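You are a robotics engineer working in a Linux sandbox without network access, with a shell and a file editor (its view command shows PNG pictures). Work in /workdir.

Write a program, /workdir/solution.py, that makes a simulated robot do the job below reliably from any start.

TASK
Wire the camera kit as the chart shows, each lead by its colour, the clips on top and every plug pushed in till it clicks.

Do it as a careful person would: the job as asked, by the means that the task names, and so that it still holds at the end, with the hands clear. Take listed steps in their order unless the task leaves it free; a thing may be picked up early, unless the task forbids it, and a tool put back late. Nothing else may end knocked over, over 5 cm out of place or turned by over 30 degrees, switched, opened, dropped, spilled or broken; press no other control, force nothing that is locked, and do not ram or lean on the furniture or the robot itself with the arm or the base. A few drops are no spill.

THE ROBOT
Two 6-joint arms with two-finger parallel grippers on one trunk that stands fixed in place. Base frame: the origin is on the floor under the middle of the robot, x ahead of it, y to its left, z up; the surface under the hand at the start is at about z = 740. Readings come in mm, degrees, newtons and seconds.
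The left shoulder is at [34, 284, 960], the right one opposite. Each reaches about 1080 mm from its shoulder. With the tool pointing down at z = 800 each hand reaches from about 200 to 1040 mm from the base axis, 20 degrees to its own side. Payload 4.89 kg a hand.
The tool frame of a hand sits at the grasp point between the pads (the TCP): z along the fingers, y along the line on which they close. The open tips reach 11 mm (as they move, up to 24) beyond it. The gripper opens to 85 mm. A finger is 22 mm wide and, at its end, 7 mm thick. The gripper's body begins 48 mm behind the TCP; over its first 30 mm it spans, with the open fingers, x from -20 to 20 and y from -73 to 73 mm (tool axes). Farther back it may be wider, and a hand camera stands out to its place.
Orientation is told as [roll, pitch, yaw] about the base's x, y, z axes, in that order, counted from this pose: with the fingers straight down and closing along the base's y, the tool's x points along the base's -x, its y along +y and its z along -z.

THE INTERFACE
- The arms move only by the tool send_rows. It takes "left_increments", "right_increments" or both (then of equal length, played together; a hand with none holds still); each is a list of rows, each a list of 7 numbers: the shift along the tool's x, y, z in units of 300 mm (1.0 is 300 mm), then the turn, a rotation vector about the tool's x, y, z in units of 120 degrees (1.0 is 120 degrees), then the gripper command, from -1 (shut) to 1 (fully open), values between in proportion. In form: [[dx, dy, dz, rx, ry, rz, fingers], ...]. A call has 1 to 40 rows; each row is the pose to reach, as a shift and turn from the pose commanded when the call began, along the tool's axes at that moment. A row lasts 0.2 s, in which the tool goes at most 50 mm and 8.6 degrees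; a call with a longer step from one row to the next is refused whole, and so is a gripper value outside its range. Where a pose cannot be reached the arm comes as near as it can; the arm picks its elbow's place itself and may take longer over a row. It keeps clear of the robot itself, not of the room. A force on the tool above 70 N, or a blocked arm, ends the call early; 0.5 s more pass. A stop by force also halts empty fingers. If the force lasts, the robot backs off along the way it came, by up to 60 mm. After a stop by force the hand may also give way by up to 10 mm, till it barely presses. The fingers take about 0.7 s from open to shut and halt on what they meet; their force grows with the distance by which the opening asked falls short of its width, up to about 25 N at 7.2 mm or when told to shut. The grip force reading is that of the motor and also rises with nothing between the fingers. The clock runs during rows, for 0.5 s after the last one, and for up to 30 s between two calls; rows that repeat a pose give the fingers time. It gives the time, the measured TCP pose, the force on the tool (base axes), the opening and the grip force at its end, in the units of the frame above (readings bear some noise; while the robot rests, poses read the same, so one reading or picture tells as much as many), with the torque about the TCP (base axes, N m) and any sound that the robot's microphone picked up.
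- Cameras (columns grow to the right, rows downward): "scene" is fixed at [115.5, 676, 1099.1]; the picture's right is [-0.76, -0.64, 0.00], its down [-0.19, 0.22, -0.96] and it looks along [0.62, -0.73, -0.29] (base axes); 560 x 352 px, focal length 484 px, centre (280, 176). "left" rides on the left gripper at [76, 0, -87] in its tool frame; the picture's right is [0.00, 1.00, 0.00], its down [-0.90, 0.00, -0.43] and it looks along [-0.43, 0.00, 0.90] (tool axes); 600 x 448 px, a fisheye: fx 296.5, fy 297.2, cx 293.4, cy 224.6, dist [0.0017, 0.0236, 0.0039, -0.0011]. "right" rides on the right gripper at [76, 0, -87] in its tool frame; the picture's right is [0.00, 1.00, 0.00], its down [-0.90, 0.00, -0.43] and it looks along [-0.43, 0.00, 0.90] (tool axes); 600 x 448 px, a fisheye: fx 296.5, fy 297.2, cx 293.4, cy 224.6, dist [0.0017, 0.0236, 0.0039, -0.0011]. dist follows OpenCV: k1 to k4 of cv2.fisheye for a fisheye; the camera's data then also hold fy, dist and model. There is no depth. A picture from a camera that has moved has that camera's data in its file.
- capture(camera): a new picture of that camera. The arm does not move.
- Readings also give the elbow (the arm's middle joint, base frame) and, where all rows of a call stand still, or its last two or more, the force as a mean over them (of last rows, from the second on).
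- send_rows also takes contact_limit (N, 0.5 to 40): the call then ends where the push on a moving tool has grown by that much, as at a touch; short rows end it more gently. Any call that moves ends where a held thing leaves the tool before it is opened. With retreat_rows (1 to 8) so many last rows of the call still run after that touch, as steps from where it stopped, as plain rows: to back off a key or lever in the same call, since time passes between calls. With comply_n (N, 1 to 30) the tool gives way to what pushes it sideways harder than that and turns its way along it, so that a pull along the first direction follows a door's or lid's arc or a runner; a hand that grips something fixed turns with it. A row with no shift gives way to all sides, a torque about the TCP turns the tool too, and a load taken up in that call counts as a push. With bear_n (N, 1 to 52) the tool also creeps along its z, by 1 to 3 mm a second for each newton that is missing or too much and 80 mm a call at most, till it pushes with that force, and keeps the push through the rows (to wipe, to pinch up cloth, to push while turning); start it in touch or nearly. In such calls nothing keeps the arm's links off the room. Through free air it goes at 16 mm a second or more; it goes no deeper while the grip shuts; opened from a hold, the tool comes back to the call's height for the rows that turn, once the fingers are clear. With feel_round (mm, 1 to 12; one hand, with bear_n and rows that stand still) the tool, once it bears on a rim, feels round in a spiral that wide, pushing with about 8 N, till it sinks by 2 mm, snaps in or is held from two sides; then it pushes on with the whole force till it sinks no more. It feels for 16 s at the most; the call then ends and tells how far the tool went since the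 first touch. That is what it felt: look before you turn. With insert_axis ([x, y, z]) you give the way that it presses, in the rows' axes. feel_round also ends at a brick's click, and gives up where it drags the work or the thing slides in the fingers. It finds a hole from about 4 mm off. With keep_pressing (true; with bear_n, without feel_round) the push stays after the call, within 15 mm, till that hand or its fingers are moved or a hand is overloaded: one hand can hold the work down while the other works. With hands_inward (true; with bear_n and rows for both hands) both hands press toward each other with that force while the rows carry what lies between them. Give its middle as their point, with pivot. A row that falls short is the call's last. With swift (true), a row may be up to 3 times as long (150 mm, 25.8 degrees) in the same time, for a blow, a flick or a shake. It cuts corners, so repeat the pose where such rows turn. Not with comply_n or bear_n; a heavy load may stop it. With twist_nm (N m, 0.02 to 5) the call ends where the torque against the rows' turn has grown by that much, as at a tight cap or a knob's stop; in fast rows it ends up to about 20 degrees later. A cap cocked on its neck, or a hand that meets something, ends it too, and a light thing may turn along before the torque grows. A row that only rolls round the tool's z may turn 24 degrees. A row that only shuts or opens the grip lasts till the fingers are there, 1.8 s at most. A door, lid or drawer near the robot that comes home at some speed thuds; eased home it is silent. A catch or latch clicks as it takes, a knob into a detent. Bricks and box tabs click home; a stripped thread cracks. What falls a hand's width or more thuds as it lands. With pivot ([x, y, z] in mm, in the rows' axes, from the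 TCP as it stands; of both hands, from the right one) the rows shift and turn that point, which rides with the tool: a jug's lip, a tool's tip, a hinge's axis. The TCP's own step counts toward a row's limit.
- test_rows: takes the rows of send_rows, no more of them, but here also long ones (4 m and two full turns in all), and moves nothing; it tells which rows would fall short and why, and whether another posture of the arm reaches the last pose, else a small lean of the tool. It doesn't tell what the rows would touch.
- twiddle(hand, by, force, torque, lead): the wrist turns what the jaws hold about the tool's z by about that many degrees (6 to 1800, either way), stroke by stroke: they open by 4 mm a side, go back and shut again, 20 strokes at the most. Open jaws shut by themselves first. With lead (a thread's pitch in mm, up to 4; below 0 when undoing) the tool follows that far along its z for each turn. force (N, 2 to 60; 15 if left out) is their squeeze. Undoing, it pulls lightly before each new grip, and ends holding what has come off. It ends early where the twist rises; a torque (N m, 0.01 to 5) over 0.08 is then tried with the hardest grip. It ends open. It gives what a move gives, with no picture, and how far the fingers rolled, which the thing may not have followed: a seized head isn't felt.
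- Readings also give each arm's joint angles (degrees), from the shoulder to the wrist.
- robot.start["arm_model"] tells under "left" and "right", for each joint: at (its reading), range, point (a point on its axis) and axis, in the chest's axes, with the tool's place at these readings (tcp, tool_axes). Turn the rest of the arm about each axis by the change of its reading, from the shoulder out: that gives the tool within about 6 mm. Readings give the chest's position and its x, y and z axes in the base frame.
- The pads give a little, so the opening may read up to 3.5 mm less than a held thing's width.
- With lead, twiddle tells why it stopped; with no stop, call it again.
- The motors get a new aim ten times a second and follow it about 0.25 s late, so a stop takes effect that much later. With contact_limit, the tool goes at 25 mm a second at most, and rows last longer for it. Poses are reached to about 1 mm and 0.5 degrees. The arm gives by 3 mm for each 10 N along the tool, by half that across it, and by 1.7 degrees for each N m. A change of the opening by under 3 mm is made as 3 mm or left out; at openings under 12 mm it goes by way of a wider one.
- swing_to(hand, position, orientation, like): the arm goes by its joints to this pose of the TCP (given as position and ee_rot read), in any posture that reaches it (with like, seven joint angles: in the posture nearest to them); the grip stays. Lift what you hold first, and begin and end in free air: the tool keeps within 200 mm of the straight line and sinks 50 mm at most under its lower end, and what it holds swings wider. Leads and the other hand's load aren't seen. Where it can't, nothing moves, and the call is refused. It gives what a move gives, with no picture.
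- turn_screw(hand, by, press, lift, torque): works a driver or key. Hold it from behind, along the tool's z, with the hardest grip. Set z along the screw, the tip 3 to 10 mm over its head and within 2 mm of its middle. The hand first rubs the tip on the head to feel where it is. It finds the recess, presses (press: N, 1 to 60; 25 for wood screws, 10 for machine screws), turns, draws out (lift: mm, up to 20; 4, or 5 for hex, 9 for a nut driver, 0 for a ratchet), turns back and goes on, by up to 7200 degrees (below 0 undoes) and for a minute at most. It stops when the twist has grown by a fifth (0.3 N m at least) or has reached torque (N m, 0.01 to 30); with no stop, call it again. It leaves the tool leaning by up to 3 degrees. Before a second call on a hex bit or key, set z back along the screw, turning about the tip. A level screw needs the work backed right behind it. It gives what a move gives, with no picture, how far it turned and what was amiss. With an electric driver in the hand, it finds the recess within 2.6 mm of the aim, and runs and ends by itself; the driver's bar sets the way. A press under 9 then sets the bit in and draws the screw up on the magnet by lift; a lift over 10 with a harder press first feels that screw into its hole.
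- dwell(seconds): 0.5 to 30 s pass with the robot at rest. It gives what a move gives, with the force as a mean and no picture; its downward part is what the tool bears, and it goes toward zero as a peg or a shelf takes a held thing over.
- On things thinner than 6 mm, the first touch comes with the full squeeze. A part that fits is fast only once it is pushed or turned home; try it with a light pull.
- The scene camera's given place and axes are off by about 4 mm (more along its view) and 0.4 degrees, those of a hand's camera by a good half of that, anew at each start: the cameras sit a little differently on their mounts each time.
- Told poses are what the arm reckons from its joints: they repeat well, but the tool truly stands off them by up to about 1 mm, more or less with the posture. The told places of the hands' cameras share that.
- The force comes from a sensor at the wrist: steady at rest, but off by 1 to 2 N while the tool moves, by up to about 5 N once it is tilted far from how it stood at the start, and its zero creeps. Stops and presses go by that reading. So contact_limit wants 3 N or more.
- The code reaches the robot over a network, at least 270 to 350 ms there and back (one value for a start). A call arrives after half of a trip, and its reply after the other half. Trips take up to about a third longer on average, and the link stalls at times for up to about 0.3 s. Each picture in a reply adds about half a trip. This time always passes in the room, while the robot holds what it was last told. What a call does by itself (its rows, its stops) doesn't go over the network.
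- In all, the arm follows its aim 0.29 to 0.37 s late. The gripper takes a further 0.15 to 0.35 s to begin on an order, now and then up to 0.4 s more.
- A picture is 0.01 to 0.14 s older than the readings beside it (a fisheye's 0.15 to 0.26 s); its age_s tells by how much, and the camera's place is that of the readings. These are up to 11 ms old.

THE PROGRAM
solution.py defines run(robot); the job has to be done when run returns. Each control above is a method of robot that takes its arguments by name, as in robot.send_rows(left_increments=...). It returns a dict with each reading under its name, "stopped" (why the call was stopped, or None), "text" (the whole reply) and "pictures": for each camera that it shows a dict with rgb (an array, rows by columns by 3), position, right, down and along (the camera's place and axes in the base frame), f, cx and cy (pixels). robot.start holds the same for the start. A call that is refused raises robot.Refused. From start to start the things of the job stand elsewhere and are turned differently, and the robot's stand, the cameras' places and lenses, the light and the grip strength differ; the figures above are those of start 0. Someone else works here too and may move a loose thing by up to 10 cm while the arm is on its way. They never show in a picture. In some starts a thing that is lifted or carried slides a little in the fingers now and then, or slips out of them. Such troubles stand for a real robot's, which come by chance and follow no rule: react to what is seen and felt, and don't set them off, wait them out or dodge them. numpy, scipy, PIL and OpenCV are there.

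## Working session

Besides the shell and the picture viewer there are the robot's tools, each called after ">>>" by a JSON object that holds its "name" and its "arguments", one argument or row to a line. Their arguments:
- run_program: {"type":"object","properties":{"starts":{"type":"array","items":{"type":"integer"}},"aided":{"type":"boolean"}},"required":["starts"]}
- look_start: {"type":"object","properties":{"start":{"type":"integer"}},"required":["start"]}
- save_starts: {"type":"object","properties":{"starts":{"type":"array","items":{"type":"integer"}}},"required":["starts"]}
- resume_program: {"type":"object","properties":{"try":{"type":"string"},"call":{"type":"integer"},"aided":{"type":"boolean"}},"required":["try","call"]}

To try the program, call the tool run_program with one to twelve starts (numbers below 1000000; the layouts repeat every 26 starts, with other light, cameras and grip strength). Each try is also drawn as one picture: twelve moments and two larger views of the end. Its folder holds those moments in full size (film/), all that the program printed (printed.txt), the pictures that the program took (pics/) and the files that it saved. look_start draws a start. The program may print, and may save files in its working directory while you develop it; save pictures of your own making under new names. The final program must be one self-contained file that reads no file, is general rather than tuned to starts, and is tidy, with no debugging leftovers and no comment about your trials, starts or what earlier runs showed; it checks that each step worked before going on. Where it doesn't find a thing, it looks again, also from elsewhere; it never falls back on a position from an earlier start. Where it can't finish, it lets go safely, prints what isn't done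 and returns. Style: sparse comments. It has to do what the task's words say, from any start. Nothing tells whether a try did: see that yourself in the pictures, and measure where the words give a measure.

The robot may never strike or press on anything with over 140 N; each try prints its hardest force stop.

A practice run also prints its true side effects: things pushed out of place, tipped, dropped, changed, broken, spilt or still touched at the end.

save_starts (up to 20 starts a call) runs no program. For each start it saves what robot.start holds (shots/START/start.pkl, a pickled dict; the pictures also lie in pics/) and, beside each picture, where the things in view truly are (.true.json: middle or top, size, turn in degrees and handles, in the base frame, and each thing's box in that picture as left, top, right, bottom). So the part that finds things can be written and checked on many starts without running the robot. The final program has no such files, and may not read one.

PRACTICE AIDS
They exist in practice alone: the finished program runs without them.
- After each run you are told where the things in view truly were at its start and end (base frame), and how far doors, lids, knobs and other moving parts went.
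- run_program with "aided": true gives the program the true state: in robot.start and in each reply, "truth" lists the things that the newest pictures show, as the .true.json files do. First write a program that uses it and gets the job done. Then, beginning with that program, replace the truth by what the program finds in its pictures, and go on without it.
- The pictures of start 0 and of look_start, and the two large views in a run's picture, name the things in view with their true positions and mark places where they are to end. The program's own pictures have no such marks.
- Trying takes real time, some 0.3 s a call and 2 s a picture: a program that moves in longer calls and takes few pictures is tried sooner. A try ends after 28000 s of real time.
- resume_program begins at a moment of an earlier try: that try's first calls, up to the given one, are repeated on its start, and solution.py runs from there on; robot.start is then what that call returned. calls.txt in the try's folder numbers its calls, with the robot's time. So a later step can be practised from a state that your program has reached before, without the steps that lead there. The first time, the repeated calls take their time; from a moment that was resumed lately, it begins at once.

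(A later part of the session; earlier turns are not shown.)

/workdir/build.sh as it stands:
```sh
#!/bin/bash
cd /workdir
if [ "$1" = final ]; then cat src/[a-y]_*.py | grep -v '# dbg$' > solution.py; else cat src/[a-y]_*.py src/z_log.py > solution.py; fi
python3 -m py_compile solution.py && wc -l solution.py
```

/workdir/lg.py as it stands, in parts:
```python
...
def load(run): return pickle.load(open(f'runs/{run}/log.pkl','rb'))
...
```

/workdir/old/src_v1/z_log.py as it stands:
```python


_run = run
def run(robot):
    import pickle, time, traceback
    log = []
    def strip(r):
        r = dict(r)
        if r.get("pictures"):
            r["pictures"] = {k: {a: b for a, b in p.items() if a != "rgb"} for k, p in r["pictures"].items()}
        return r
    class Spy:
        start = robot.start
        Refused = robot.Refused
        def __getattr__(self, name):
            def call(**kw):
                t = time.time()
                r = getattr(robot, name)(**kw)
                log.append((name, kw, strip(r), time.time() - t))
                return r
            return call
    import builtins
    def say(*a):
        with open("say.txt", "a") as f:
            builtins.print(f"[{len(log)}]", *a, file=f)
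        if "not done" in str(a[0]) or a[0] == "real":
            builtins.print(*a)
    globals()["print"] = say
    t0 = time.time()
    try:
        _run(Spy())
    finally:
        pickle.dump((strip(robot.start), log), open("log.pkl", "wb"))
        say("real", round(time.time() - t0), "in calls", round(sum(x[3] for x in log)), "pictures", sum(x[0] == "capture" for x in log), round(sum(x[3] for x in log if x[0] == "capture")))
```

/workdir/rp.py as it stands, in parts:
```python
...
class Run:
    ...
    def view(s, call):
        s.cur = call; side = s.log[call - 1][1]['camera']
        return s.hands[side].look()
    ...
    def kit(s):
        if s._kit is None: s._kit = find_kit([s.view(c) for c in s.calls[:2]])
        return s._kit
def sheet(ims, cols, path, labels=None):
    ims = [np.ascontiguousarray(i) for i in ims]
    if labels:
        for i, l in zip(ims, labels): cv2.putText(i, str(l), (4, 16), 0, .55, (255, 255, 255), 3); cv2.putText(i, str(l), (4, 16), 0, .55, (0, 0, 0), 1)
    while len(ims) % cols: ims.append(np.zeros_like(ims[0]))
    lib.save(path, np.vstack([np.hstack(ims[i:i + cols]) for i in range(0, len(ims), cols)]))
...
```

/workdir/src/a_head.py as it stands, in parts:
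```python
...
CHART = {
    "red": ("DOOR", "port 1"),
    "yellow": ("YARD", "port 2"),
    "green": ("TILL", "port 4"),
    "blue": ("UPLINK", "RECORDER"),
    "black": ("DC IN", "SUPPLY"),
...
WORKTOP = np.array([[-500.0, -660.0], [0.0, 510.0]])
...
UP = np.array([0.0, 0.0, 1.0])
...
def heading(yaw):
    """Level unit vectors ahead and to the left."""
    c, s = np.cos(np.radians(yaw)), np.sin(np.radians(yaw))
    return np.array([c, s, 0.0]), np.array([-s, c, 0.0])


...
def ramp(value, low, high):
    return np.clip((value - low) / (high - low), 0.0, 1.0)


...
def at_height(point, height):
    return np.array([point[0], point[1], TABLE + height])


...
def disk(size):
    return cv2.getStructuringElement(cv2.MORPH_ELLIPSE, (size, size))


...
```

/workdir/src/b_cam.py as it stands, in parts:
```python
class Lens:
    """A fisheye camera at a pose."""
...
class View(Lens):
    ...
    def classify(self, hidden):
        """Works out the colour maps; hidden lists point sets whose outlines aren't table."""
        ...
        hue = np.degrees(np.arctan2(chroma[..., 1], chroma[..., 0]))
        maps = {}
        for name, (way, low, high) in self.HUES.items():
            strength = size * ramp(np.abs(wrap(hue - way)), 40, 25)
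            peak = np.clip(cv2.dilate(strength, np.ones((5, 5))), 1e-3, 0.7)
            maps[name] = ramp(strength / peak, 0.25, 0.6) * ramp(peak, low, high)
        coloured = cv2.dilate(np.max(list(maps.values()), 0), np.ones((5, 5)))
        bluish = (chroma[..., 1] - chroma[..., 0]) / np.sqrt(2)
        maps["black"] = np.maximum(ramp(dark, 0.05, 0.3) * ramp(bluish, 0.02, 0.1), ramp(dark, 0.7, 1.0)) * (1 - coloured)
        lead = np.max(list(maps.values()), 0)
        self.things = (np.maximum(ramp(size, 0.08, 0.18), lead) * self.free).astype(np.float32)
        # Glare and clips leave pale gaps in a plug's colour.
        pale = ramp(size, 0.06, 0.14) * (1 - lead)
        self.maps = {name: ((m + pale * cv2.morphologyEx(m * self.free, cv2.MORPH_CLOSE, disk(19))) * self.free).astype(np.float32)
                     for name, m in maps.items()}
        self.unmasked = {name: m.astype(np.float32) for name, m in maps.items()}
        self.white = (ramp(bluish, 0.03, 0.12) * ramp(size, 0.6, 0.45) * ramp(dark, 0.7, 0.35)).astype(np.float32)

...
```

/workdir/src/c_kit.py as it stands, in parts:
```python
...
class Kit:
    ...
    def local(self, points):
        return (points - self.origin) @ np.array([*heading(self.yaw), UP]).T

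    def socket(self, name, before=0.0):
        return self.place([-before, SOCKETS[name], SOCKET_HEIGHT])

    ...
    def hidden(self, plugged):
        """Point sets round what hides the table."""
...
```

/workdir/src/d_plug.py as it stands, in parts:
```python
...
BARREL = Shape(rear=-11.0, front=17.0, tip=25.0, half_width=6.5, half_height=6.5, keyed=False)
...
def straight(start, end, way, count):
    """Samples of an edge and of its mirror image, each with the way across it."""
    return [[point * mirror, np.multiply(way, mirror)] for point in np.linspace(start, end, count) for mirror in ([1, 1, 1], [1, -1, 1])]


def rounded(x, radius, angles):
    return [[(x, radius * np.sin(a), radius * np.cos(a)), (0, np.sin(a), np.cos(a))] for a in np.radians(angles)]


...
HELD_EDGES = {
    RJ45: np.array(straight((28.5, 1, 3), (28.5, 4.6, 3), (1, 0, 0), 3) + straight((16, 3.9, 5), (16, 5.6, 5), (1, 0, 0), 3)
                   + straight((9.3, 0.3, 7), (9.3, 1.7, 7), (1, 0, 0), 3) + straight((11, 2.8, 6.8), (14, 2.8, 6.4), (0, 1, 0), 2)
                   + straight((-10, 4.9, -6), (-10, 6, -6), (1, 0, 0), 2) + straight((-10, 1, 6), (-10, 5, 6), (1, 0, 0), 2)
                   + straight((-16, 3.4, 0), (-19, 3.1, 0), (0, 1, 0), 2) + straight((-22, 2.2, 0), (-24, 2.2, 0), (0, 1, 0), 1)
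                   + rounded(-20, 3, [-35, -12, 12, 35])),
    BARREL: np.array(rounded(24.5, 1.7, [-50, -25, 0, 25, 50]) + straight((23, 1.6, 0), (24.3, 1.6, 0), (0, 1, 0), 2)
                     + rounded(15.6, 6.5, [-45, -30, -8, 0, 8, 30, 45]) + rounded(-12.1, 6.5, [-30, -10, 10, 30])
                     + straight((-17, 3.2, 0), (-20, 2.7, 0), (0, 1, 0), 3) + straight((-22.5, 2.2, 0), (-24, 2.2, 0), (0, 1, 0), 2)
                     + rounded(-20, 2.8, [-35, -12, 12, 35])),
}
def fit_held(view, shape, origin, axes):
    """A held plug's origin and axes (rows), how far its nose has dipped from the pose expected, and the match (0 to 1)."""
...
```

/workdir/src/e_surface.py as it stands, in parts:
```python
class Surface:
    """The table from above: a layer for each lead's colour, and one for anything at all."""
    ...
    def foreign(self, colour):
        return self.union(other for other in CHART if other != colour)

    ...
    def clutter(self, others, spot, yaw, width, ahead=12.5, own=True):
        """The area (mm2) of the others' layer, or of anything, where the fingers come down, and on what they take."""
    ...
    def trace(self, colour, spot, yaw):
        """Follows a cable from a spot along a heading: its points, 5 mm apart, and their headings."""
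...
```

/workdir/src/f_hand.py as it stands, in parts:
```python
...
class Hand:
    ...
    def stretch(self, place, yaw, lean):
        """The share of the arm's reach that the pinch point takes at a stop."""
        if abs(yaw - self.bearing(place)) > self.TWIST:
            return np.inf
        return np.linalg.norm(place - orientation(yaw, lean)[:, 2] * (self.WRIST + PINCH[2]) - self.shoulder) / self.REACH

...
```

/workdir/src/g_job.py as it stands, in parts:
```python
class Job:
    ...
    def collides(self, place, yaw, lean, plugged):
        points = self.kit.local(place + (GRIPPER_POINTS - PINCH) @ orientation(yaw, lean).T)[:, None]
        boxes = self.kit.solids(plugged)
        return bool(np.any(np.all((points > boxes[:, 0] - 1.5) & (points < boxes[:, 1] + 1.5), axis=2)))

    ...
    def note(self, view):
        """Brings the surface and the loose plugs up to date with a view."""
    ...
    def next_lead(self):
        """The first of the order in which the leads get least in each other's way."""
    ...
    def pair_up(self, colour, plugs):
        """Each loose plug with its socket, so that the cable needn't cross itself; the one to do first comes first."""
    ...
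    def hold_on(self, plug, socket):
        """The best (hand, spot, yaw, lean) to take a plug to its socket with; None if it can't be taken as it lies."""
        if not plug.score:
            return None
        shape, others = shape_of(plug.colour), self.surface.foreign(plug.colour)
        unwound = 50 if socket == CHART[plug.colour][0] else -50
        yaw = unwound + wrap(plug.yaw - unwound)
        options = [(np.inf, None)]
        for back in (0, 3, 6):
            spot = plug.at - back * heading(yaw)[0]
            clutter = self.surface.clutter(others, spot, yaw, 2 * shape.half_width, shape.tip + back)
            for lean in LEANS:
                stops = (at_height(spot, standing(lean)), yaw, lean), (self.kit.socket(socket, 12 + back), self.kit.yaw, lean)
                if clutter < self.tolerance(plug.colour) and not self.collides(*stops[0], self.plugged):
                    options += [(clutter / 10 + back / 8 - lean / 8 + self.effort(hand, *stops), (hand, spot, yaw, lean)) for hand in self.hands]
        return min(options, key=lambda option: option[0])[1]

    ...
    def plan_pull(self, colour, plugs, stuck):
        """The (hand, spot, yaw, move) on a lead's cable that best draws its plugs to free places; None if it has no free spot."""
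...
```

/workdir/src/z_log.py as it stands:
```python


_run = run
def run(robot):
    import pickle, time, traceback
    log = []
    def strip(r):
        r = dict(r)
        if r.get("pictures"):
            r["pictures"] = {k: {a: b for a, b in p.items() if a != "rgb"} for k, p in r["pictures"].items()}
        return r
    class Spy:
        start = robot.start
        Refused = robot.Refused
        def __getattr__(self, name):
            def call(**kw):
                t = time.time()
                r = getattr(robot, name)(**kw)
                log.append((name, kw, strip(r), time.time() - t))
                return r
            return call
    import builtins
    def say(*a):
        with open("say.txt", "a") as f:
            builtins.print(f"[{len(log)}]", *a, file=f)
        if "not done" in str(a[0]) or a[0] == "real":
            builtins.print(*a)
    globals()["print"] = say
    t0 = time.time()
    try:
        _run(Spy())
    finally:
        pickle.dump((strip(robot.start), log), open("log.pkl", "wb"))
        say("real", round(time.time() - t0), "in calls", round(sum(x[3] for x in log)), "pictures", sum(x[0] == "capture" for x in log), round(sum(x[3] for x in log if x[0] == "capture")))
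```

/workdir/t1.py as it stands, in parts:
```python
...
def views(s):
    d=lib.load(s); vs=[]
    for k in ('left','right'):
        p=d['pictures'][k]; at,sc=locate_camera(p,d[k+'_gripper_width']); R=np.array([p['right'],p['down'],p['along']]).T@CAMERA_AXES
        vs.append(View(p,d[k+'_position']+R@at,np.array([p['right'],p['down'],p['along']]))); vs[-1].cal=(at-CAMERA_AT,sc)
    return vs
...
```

```bash
cd /workdir && cat > t7.py <<'EOF'
from rp import *
import rp
D = [d for d in pickle.load(open('v/held.pkl', 'rb')) if d['colour']=='black'][::2]
def ev(tip, front, rear, rel, r):
    HELD_EDGES[BARREL] = np.array(rounded(tip, 1.7, [-50, -25, 0, 25, 50]) + straight((23, 1.6, 0), (24.3, 1.6, 0), (0, 1, 0), 2)
                     + rounded(front, r, [-45, -30, -8, 0, 8, 30, 45]) + rounded(rear, r, [-30, -10, 10, 30])
                     + straight((-17, 3.1, 0), (-20, 2.6, 0), (0, 1, 0), 3) + straight((-22.5, 2.1, 0), (-24, 2.1, 0), (0, 1, 0), 2)
                     + rounded(rel, 2.7, [-35, -12, 12, 35]))
    rows=[]
    for d in D:
        t = d['truth']; v = Lens(d['picture'], d['origin'], d['axes'])
        axes = d['tool'].T * [[-1], [1], [-1]]; origin = d['tcp'] - 18.3 * axes[2]
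        o, ax, dip, m = fit_held(v, BARREL, origin, axes)
        pitch = np.radians(90 - t['tilt']); f = heading(t['yaw'] + 90)[0] * np.cos(pitch) - UP * np.sin(pitch)
        e = (o + 25*ax[0] - np.array(t['centre']) - 21.4 * f) @ axes.T
        rows.append([*e, dip - np.degrees(np.arctan2(-f @ axes[2], f @ axes[0])), m])
    A=np.array(rows); print((tip,front,rear,rel,r), A.mean(0).round(2), A[:,:4].std(0).round(2), flush=True)
for p in [(24.5,15.6,-12.1,-20,6.5),(25,16,-12.1,-20,6.5),(25,16,-12.1,-20.7,6.5),(25,16,-11.5,-20.5,6.5),(25,16,-12,-21,6.5),(25.3,16.3,-12,-20.5,6.5),(25,16,-11.5,-21,6.5),(25,16.5,-11.5,-20.5,6.0)]: ev(*p)
EOF
python3 t7.py
```

```text
(24.5, 15.6, -12.1, -20, 6.5) [-0.48 -0.18  1.02 -1.52  0.77] [0.54 0.57 0.79 0.77]
(25, 16, -12.1, -20, 6.5) [-0.48 -0.19  0.41 -0.73  0.77] [0.6  0.57 0.86 0.87]
(25, 16, -12.1, -20.7, 6.5) [ 0.09 -0.17 -0.3  -0.07  0.78] [0.64 0.58 0.87 1.06]
(25, 16, -11.5, -20.5, 6.5) [ 0.06 -0.18 -0.14 -0.85  0.77] [0.75 0.57 0.97 1.23]
(25, 16, -12, -21, 6.5) [ 0.14 -0.17 -0.36 -0.12  0.77] [0.57 0.58 0.87 1.04]
(25.3, 16.3, -12, -20.5, 6.5) [ 0.02 -0.18 -0.58  0.13  0.78] [0.73 0.57 0.89 1.11]
(25, 16, -11.5, -21, 6.5) [-0.12 -0.18 -0.24  0.66  0.77] [0.61 0.56 0.9  1.33]
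(25, 16.5, -11.5, -20.5, 6.0) [-0.01 -0.18 -0.06 -0.76  0.78] [0.58 0.56 0.75 1.12]
```

```bash
cd /workdir && python3 - <<'EOF'
d = open('/workdir/src/d_plug.py').read()
d = d.replace("rounded(24.5, 1.7,", "rounded(25, 1.7,").replace("rounded(15.6, 6.5,", "rounded(16, 6.5,").replace("rounded(-12.1, 6.5,", "rounded(-12, 6.5,").replace("rounded(-20, 2.8,", "rounded(-20.7, 2.7,")
d = d.replace("straight((-17, 3.2, 0), (-20, 2.7, 0), (0, 1, 0), 3) + straight((-22.5, 2.2, 0), (-24, 2.2, 0)", "straight((-17, 3.1, 0), (-20, 2.6, 0), (0, 1, 0), 3) + straight((-22.5, 2.1, 0), (-24, 2.1, 0)")
open('/workdir/src/d_plug.py', 'w').write(d)
EOF
./build.sh
cat > t8.py <<'EOF'
"""Offline smoke test of planning on survey views."""
from rp import *
import sys, time
for name in sys.argv[1:]:
    r = Run(name); r.Refused = Exception
    job = Job(r); job.kit = r.kit; job.surface = Surface(job.kit)
    t=time.time()
    for c in r.calls[:2]: job.note(r.view(c))
    t1=time.time()
    print(name, {c: [(job.kit.local(p.at)[:2].round().tolist(), round(p.yaw), round(float(p.score),2)) for p in v] for c, v in job.loose.items()})
    col = job.next_lead(); t2=time.time()
    print(' next', col)
    for colour in CHART:
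        pairs = job.pair_up(colour, job.loose[colour])
        print('  ', colour, [(s, bool(job.hold_on(p, s))) for p, s in pairs], [len(job.trace(p)[0]) for p in job.loose[colour]])
    t3=time.time()
    if len(job.loose['green'])==2: job.plan_pull('green', job.loose['green'], job.loose['green'][:1])
    print(' times', round(t1-t,1), round(t2-t1,1), round(t3-t2,1), round(time.time()-t3,1))
EOF
python3 t8.py 010_start4 010_start5 010_start9 010_start12
```

```text
1290 solution.py
010_start4 {'red': [([-48.0, 79.0], 4, 0.89), ([-34.0, -44.0], 8, 0.89)], 'yellow': [([-165.0, 217.0], 17, 0.87), ([-125.0, 94.0], 16, 0.87)], 'green': [([-118.0, -135.0], 14, 0.9), ([-148.0, -9.0], 15, 0.89)], 'blue': [([-43.0, -185.0], -8, 0.88), ([-63.0, -313.0], -9, 0.88)], 'black': [([-213.0, -374.0], -30, 0.93), ([-150.0, -264.0], -29, 0.89)]}
 next red
   red [('port 1', True), ('DOOR', True)] [80, 80]
   yellow [('YARD', True), ('port 2', False)] [18, 35]
   green [('port 4', True), ('TILL', True)] [28, 30]
   blue [('UPLINK', True), ('RECORDER', True)] [80, 80]
   black [('SUPPLY', True), ('DC IN', True)] [11, 24]
  pull plan green [-294.  -45.] 18 [-23.  87.] cost 1.05 30
 times 4.0 0.0 0.3 0.0
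010_start5 {'red': [([-163.0, -34.0], -9, 0.9), ([-140.0, 88.0], -10, 0.86)], 'yellow': [([-134.0, 204.0], -30, 0.84), ([-72.0, 317.0], -29, 0.85)], 'green': [([-103.0, -58.0], 0, 0.89), ([-56.0, 66.0], -8, 0.88)], 'blue': [([-149.0, -199.0], 17, 0.88), ([-109.0, -321.0], 18, 0.87)], 'black': [([-94.0, -367.0], 18, 0.79), ([-50.0, -486.0], 17, 0.74)]}
 next green
   red [('port 1', True), ('DOOR', False)] [80, 80]
   yellow [('port 2', True), ('YARD', True)] [80, 80]
   green [('TILL', True), ('port 4', True)] [80, 64]
   blue [('UPLINK', True), ('RECORDER', True)] [37, 46]
   black [('SUPPLY', True), ('DC IN', True)] [1, 1]
  pull plan green [-232.  -45.] -11 [ -60. -104.] cost 0.91 63
 times 3.9 0.0 0.3 0.1
010_start9 {'red': [([-58.0, 159.0], -24, 0.89), ([-113.0, 44.0], -25, 0.81)], 'yellow': [([-97.0, 208.0], 25, 0.84)], 'green': [([-51.0, -253.0], 24, 0.87), ([-103.0, -135.0], 24, 0.87)], 'blue': [([-138.0, -216.0], 29, 0.88), ([-201.0, -104.0], 27, 0.86)], 'black': [([-104.0, -483.0], -20, 0.87), ([-63.0, -362.0], -17, 0.86)]}
 next yellow
   red [('port 1', False), ('DOOR', True)] [80, 80]
   yellow [('YARD', True)] [80]
   green [('TILL', False), ('port 4', True)] [80, 80]
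   blue [('UPLINK', False), ('RECORDER', True)] [38, 37]
   black [('SUPPLY', True), ('DC IN', True)] [80, 80]
  pull plan green [-265. -248.] -85 [-35.  20.] cost 0.5 153
 times 4.0 0.0 0.3 0.1
010_start12 {'red': [([-48.0, 148.0], 8, 0.88), ([-29.0, 22.0], 10, 0.87)], 'yellow': [([-100.0, 230.0], -17, 0.87), ([-139.0, 108.0], -20, 0.84)], 'green': [([-87.0, -116.0], 5, 0.89), ([-97.0, 8.0], 3, 0.87)], 'blue': [([-70.0, -290.0], -9, 0.86), ([-54.0, -162.0], -6, 0.87)], 'black': [([-53.0, -345.0], -15, 0.75), ([-85.0, -468.0], -16, 0.75)]}
 next yellow
   red [('port 1', True), ('DOOR', True)] [80, 80]
   yellow [('YARD', True), ('port 2', True)] [80, 80]
   green [('port 4', True), ('TILL', False)] [80, 80]
   blue [('UPLINK', True), ('RECORDER', True)] [80, 80]
   black [('SUPPLY', True), ('DC IN', True)] [1, 1]
  pull plan green [-290.  -89.] -66 [-155.    0.] cost 0.83 177
 times 4.3 0.0 0.4 0.1
```

```bash
cd /workdir && cat > t9.py <<'EOF'
"""Draws the surface after the given captures."""
from rp import *
import sys
COL={'red':(255,40,40),'yellow':(255,220,0),'green':(0,200,0),'blue':(40,120,255),'black':(255,255,255)}
def draw(job):
    S=job.surface; im=np.zeros(S.sharpness.shape+(3,),np.float32)+25*(S.sharpness>0)[...,None]+60*S.layers['things'][...,None]
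    for c,v in COL.items(): im=im*(1-S.layers[c][...,None])+S.layers[c][...,None]*v
    im=np.ascontiguousarray(np.clip(im,0,255).astype(np.uint8))
    def px(p):
        i=(job.kit.local(p)[:2]-WORKTOP[0]+30)/S.CELL; return int(i[1]),int(i[0])
    for c in CHART:
        for p in job.loose[c]:
            cv2.circle(im,px(p.at),12,(255,0,255),1); cv2.line(im,px(p.at),px(p.at+35*heading(p.yaw)[0]),(255,0,255))
    return im[::-1,::-1]
if __name__=='__main__':
    ims=[]
    for a in sys.argv[1:]:
        n,_,cs=a.partition(':'); r=Run(n); job=Job(r); job.kit=r.kit; job.surface=Surface(job.kit)
        for c in ([int(x) for x in cs.split(',')] if cs else r.calls[:2]): job.note(r.view(c))
        ims.append(draw(job)); print(n, job.kit)
        for colour in CHART:
            for p,s in job.pair_up(colour, job.loose[colour]):
                if not job.hold_on(p,s):
                    print(' ',colour,s,round(job.surface.clutter(job.surface.foreign(colour),p.at,p.yaw,14,28)), job.collides(at_height(p.at,7),p.yaw,-5,[]), [(round(h.stretch(at_height(p.at,7),p.yaw,-14),3), round(h.stretch(job.kit.socket(s,12),0,-14),3)) for h in job.hands])
    sheet(ims,2,'v/s.png',sys.argv[1:])
EOF
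python3 t9.py 010_start4 010_start5 010_start9 010_start12
```

```text
010_start4 Kit(origin=array([832.,  46., 740.]), yaw=np.float64(0.0))
  yellow port 2 63 False [(np.float64(0.722), np.float64(0.885)), (np.float64(0.877), np.float64(0.904))]
010_start5 Kit(origin=array([880.,  -7., 740.]), yaw=np.float64(-0.5))
  red DOOR 66 False [(np.float64(0.768), np.float64(0.835)), (np.float64(0.883), np.float64(1.13))]
010_start9 Kit(origin=array([878. , 192.5, 740. ]), yaw=np.float64(0.7000000000000001))
  red port 1 287 False [(np.float64(0.732), np.float64(0.854)), (np.float64(1.031), np.float64(1.058))]
  green TILL 57 False [(np.float64(0.841), np.float64(0.831)), (np.float64(0.876), np.float64(1.119))]
  blue UPLINK 26 False [(np.float64(0.734), np.float64(0.901)), (np.float64(0.809), np.float64(0.983))]
010_start12 Kit(origin=array([880. ,  94.5, 740. ]), yaw=np.float64(-0.1))
  green TILL 120 False [(np.float64(0.806), np.float64(0.861)), (np.float64(0.922), np.float64(1.051))]
```

View /workdir/v/s.png

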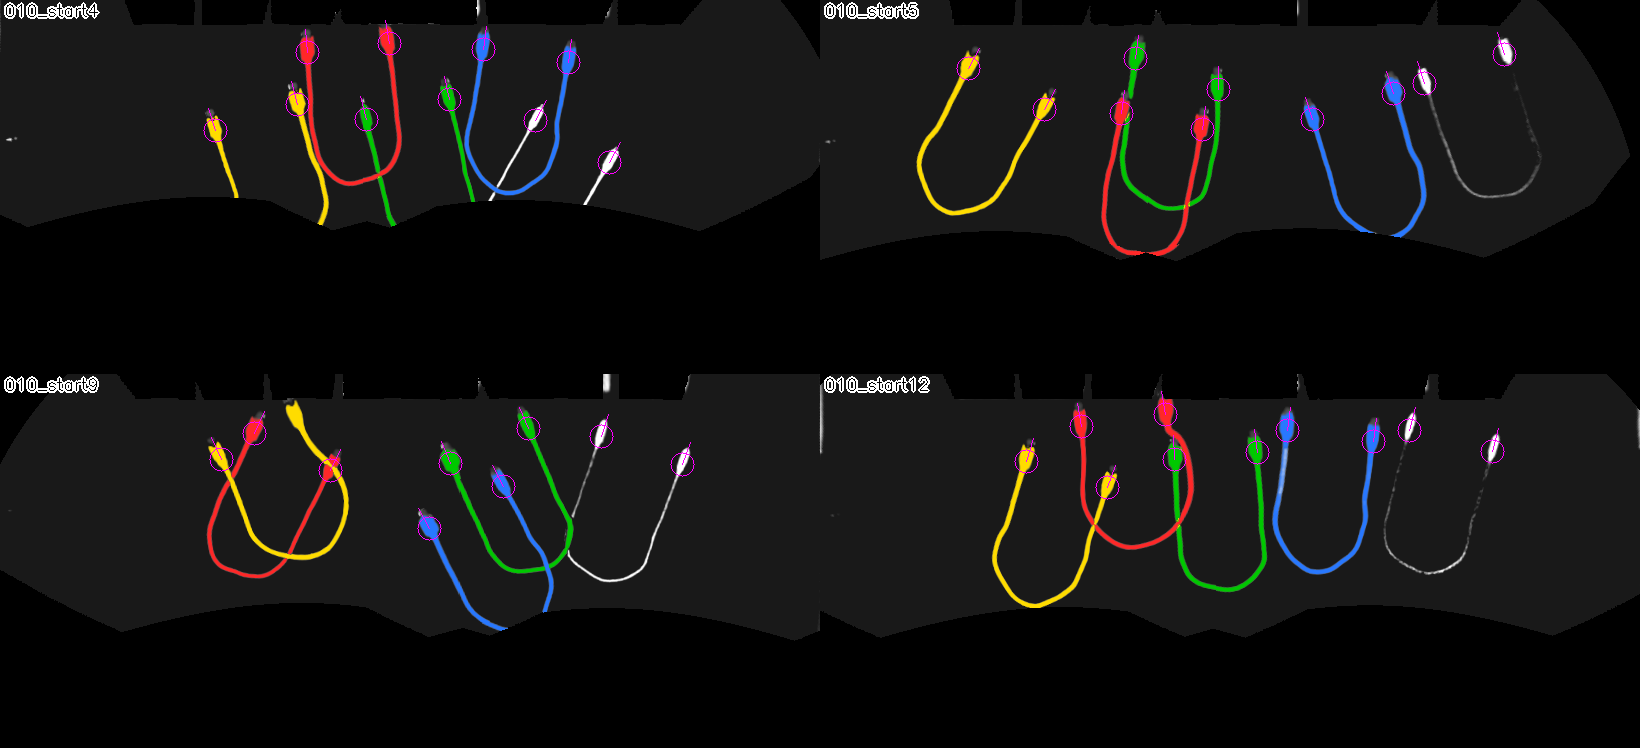

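```bash
cd /workdir && cat > t10.py <<'EOF'
from rp import *
ims=[];lab=[]
for n,cs in (('010_start5',[1]),('010_start12',[1]),('009_start0',[1]),('010_start7',[1]),('010_start13',[1]),('010_start14',[1])):
    r=Run(n)
    for k in cs:
        v=r.view(r.calls[k]); v.classify(r.kit.hidden([]))
        ridge=cv2.morphologyEx(v.light,cv2.MORPH_BLACKHAT,disk(9))
        col=cv2.dilate(np.max([m for c,m in v.unmasked.items() if c!='black'],0),np.ones((5,5)))
        a=v.picture['rgb'][:260][::-1,::-1]
        b=cv2.applyColorMap((np.clip(ridge*(1-col)*v.free/1.0,0,1)*255).astype(np.uint8),cv2.COLORMAP_TURBO)[:260][::-1,::-1,::-1]
        c=np.dstack([(v.maps['black']*255).astype(np.uint8)]*3)[:260][::-1,::-1]
        ims+=[a,b,c]; lab+=[n,'','']
sheet(ims,3,'v/s.png',lab)
EOF
python3 t10.py
```

```text
(no output)
```

View /workdir/v/s.png

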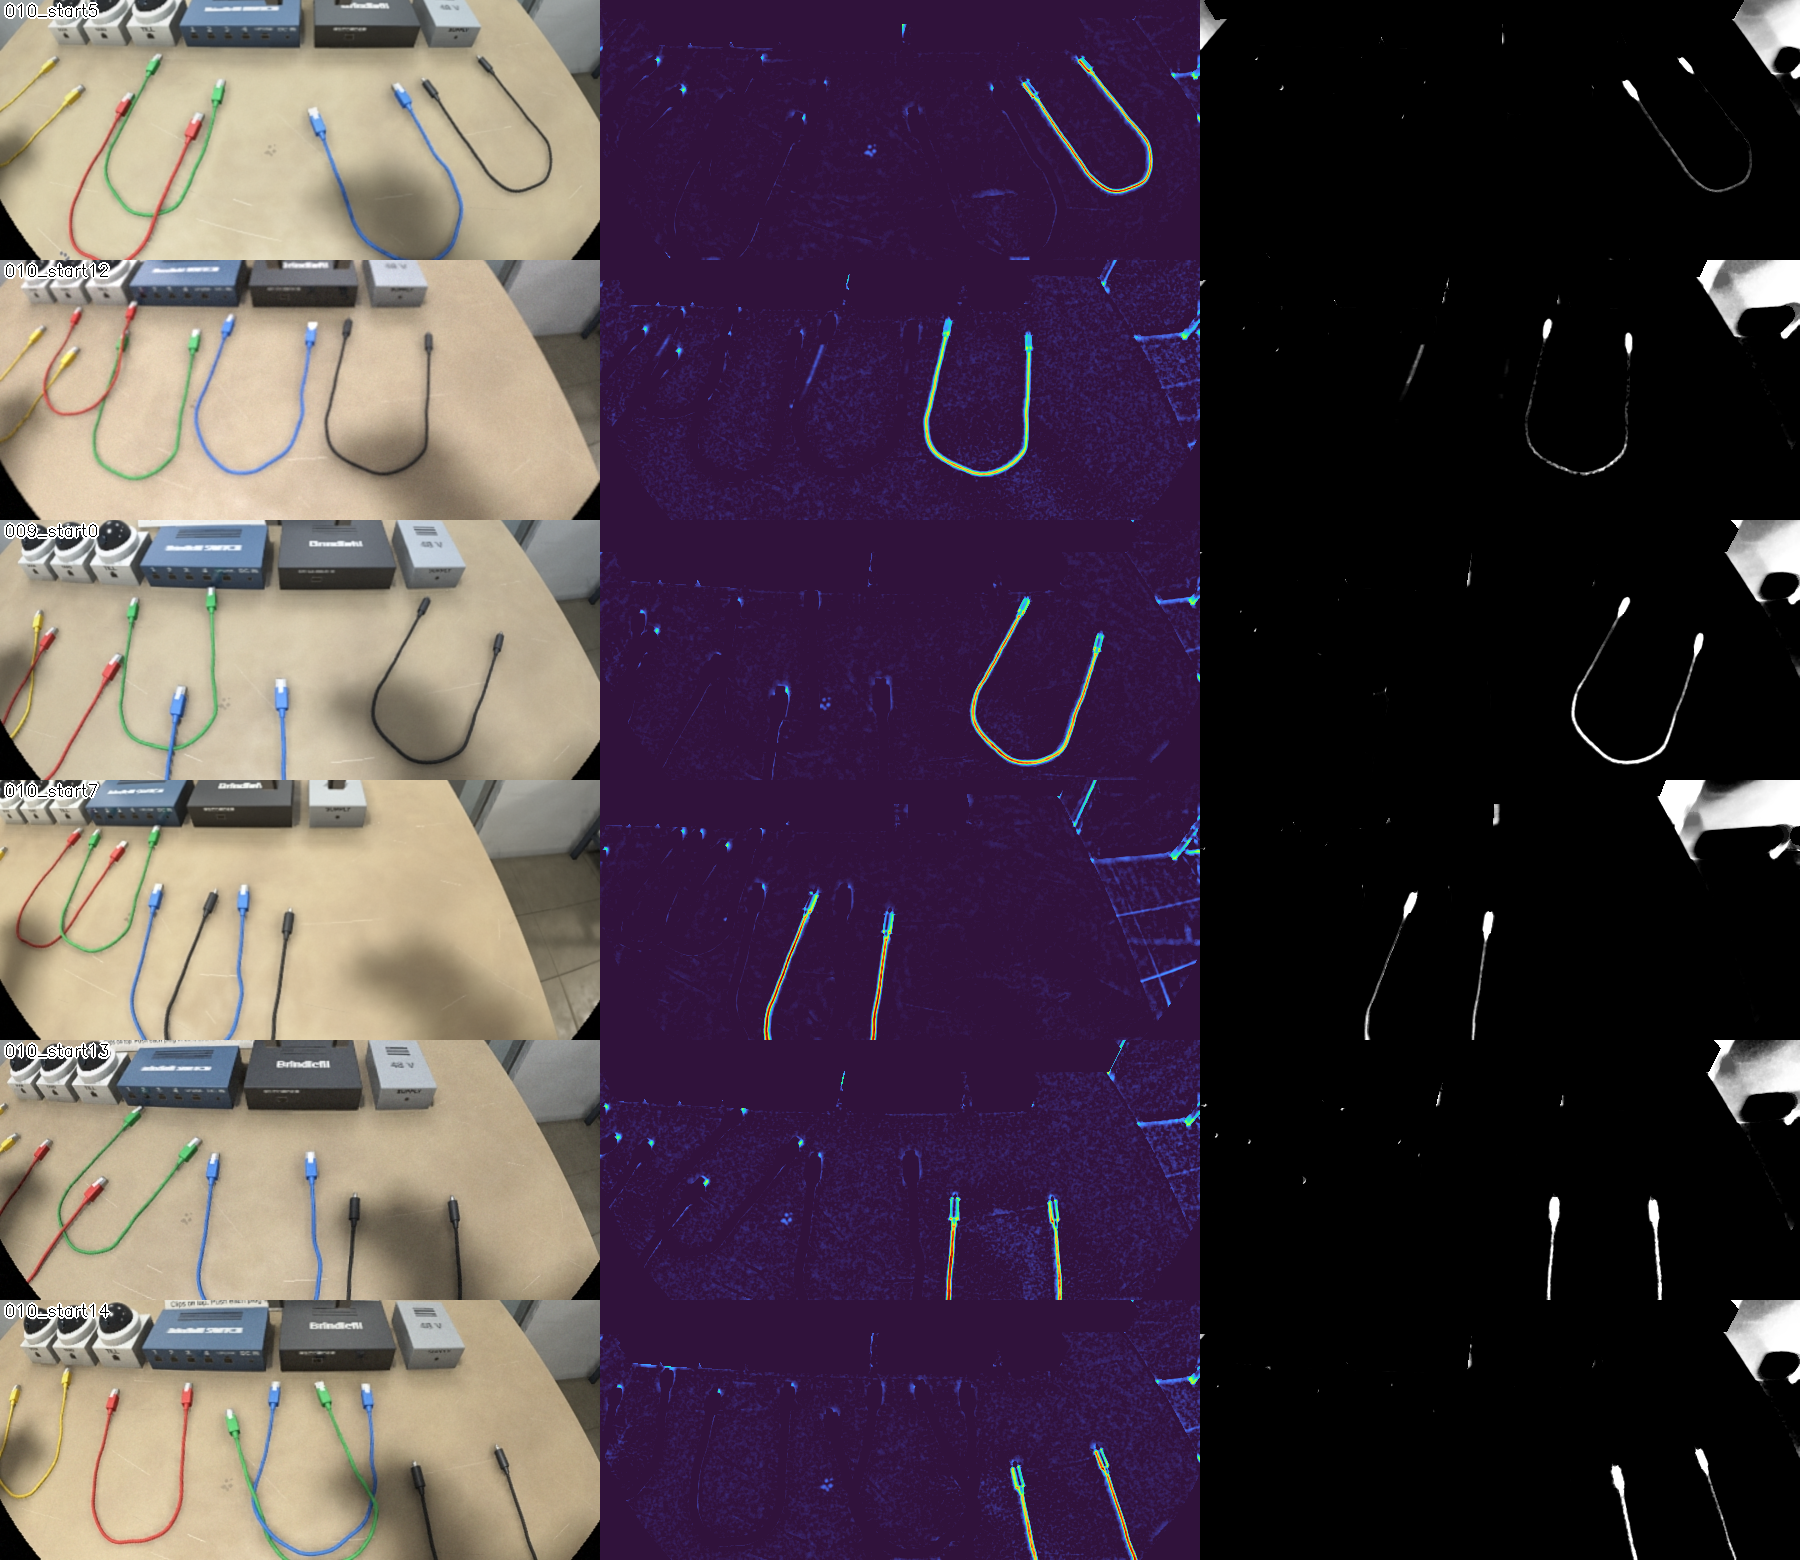

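```bash
cd /workdir && python3 - <<'EOF'
b = open('src/b_cam.py').read()
b = b.replace('''        maps["black"] = np.maximum(ramp(dark, 0.05, 0.3) * ramp(bluish, 0.02, 0.1), ramp(dark, 0.7, 1.0)) * (1 - coloured)
''', '''        ridge = cv2.morphologyEx(self.light, cv2.MORPH_BLACKHAT, disk(9))
        maps["black"] = np.max([ramp(dark, 0.05, 0.3) * ramp(bluish, 0.02, 0.1), ramp(dark, 0.7, 1.0), ramp(ridge, 0.27, 0.55)], 0) * (1 - coloured)
''')
open('src/b_cam.py', 'w').write(b)
j = open('src/g_job.py').read()
j = j.replace("2 * shape.half_width, shape.tip + back)", "2 * shape.half_width, shape.tip + back, plug.range < 300)")
open('src/g_job.py', 'w').write(j)
EOF
./build.sh && python3 t8.py 010_start5 010_start9 010_start12 | cut -c1-400
```

```text
1291 solution.py
010_start5 {'red': [([-163.0, -34.0], -9, 0.9), ([-140.0, 88.0], -10, 0.86)], 'yellow': [([-134.0, 204.0], -30, 0.84), ([-72.0, 317.0], -29, 0.85)], 'green': [([-103.0, -58.0], 0, 0.89), ([-56.0, 66.0], -8, 0.88)], 'blue': [([-149.0, -199.0], 17, 0.88), ([-109.0, -321.0], 18, 0.87)], 'black': [([-95.0, -366.0], 17, 0.86), ([-51.0, -486.0], 16, 0.88)]}
 next green
   red [('port 1', True), ('DOOR', False)] [80, 80]
   yellow [('port 2', True), ('YARD', True)] [80, 80]
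   green [('TILL', True), ('port 4', True)] [80, 64]
   blue [('UPLINK', True), ('RECORDER', True)] [37, 46]
   black [('SUPPLY', True), ('DC IN', True)] [80, 80]
  pull plan green [-232.  -45.] -11 [ -60. -104.] cost 0.91 63
 times 3.7 0.0 0.4 0.1
010_start9 {'red': [([-58.0, 159.0], -24, 0.89), ([-113.0, 44.0], -25, 0.81)], 'yellow': [([-97.0, 208.0], 25, 0.84)], 'green': [([-51.0, -253.0], 24, 0.87), ([-103.0, -135.0], 24, 0.87)], 'blue': [([-138.0, -216.0], 29, 0.88), ([-201.0, -104.0], 27, 0.86)], 'black': [([-104.0, -483.0], -19, 0.88), ([-63.0, -362.0], -17, 0.88)]}
 next yellow
   red [('port 1', False), ('DOOR', True)] [80, 80]
   yellow [('YARD', True)] [80]
   green [('TILL', True), ('port 4', True)] [80, 80]
   blue [('UPLINK', True), ('RECORDER', True)] [38, 37]
   black [('SUPPLY', True), ('DC IN', True)] [80, 80]
  pull plan green [-265. -248.] -85 [-35.  20.] cost 0.5 150
 times 4.0 0.0 0.3 0.1
010_start12 {'red': [([-48.0, 148.0], 8, 0.88), ([-29.0, 22.0], 10, 0.87)], 'yellow': [([-100.0, 230.0], -17, 0.87), ([-139.0, 108.0], -20, 0.84)], 'green': [([-87.0, -116.0], 5, 0.89), ([-97.0, 8.0], 3, 0.87)], 'blue': [([-70.0, -290.0], -9, 0.86), ([-54.0, -162.0], -6, 0.87)], 'black': [([-53.0, -345.0], -14, 0.8), ([-85.0, -468.0], -15, 0.8)]}
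 next yellow
   red [('port 1', True), ('DOOR', True)] [80, 80]
   yellow [('YARD', True), ('port 2', True)] [80, 80]
   green [('port 4', True), ('TILL', False)] [80, 80]
   blue [('UPLINK', True), ('RECORDER', True)] [80, 80]
   black [('SUPPLY', True), ('DC IN', True)] [80, 80]
  pull plan green [-290.  -89.] -66 [-155.    0.] cost 0.83 177
 times 4.2 0.0 0.4 0.1
```

>>> {"name": "run_program", "arguments": {
  "starts": [4,8],
  "aided": true
}}

```text
start 4: the program ran to its end; ended at 571 s after 244 calls; force stops 0; side effects: none; picture: runs/014_start4/film.png
truly, at the start (base frame, mm): red lead middle [668.0, 51.0, 744.0]; red plug middle [789.0, 128.0, 746.0], turned -84.0 degrees; red plug middle [802.0, 0.0, 746.0], turned -84.0 degrees; yellow lead middle [570.0, 165.0, 743.0]; yellow plug middle [673.0, 265.0, 746.0], turned -72.0 degrees; yellow plug middle [712.0, 143.0, 746.0], turned -72.0 degrees; green lead middle [579.0, -55.0, 743.0]; green plug middle [689.0, 36.0, 746.0], turned -77.0 degrees; green plug middle [718.0, -89.0, 746.0], turned -77.0 degrees; blue lead middle [656.0, -184.0, 743.0]; blue plug middle [792.0, -141.0, 746.0], turned -99.0 degrees; blue plug middle [772.0, -268.0, 746.0], turned -99.0 degrees; black lead middle [542.0, -213.0, 744.0]; black plug middle [684.0, -219.0, 746.0], turned -119.0 degrees; black plug middle [621.0, -330.0, 746.0], turned -119.0 degrees
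truly, at the end (base frame, mm): red lead middle [712.0, 175.0, 751.0]; red plug middle [818.0, 339.0, 766.0], turned -86.0 degrees; red plug middle [818.0, 45.0, 766.0], turned -91.0 degrees; yellow lead middle [700.0, 143.0, 751.0]; yellow plug middle [818.0, 235.0, 766.0], turned -90.0 degrees; yellow plug middle [819.0, 16.0, 766.0], turned -90.0 degrees; green lead middle [692.0, 40.0, 753.0]; green plug middle [819.0, 130.0, 766.0], turned -90.0 degrees; green plug middle [819.0, -42.0, 766.0], turned -90.0 degrees; blue lead middle [692.0, -141.0, 750.0]; blue plug middle [819.0, -73.0, 766.0], turned -90.0 degrees; blue plug middle [819.0, -205.0, 766.0], turned -90.0 degrees; black lead middle [707.0, -250.0, 752.0]; black plug middle [817.0, -108.0, 766.0], turned -90.0 degrees; black plug middle [817.0, -392.0, 766.0], turned -90.0 degrees
real 1338 in calls 1286 pictures 47 112

start 8: the program ran to its end; ended at 2110 s after 886 calls; force stops 0; side effects: none; picture: runs/014_start8/film.png
truly, at the start (base frame, mm): red lead middle [662.0, 49.0, 747.0]; red plug middle [799.0, 109.0, 746.0], turned -100.0 degrees; red plug middle [776.0, -17.0, 746.0], turned -100.0 degrees; yellow lead middle [523.0, 125.0, 744.0]; yellow plug middle [621.0, 245.0, 746.0], turned -60.0 degrees; yellow plug middle [654.0, 116.0, 746.0], turned -62.0 degrees; green lead middle [558.0, -12.0, 743.0]; green plug middle [665.0, 40.0, 747.0], turned -101.0 degrees; green plug middle [703.0, -72.0, 746.0], turned -89.0 degrees; blue lead middle [660.0, -245.0, 744.0]; blue plug middle [751.0, -135.0, 746.0], turned -66.0 degrees; blue plug middle [803.0, -252.0, 746.0], turned -66.0 degrees; black lead middle [596.0, -312.0, 743.0]; black plug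 middle [715.0, -235.0, 746.0], turned -84.0 degrees; black plug middle [728.0, -363.0, 746.0], turned -84.0 degrees
truly, at the end (base frame, mm): red lead middle [711.0, 184.0, 751.0]; red plug middle [819.0, 340.0, 766.0], turned -90.0 degrees; red plug middle [818.0, 46.0, 766.0], turned -91.0 degrees; yellow lead middle [698.0, 130.0, 753.0]; yellow plug middle [818.0, 235.0, 766.0], turned -90.0 degrees; yellow plug middle [819.0, 16.0, 766.0], turned -90.0 degrees; green lead middle [696.0, 31.0, 751.0]; green plug middle [819.0, 130.0, 766.0], turned -90.0 degrees; green plug middle [818.0, -42.0, 766.0], turned -90.0 degrees; blue lead middle [691.0, -141.0, 751.0]; blue plug middle [818.0, -73.0, 766.0], turned -90.0 degrees; blue plug middle [819.0, -205.0, 766.0], turned -90.0 degrees; black lead middle [552.0, -356.0, 743.0]; black plug middle [627.0, -214.0, 747.0], turned -46.0 degrees; black plug middle [701.0, -393.0, 746.0], turned -81.0 degrees
not done: no plug in DC IN, SUPPLY
real 4781 in calls 4617 pictures 171 390
```

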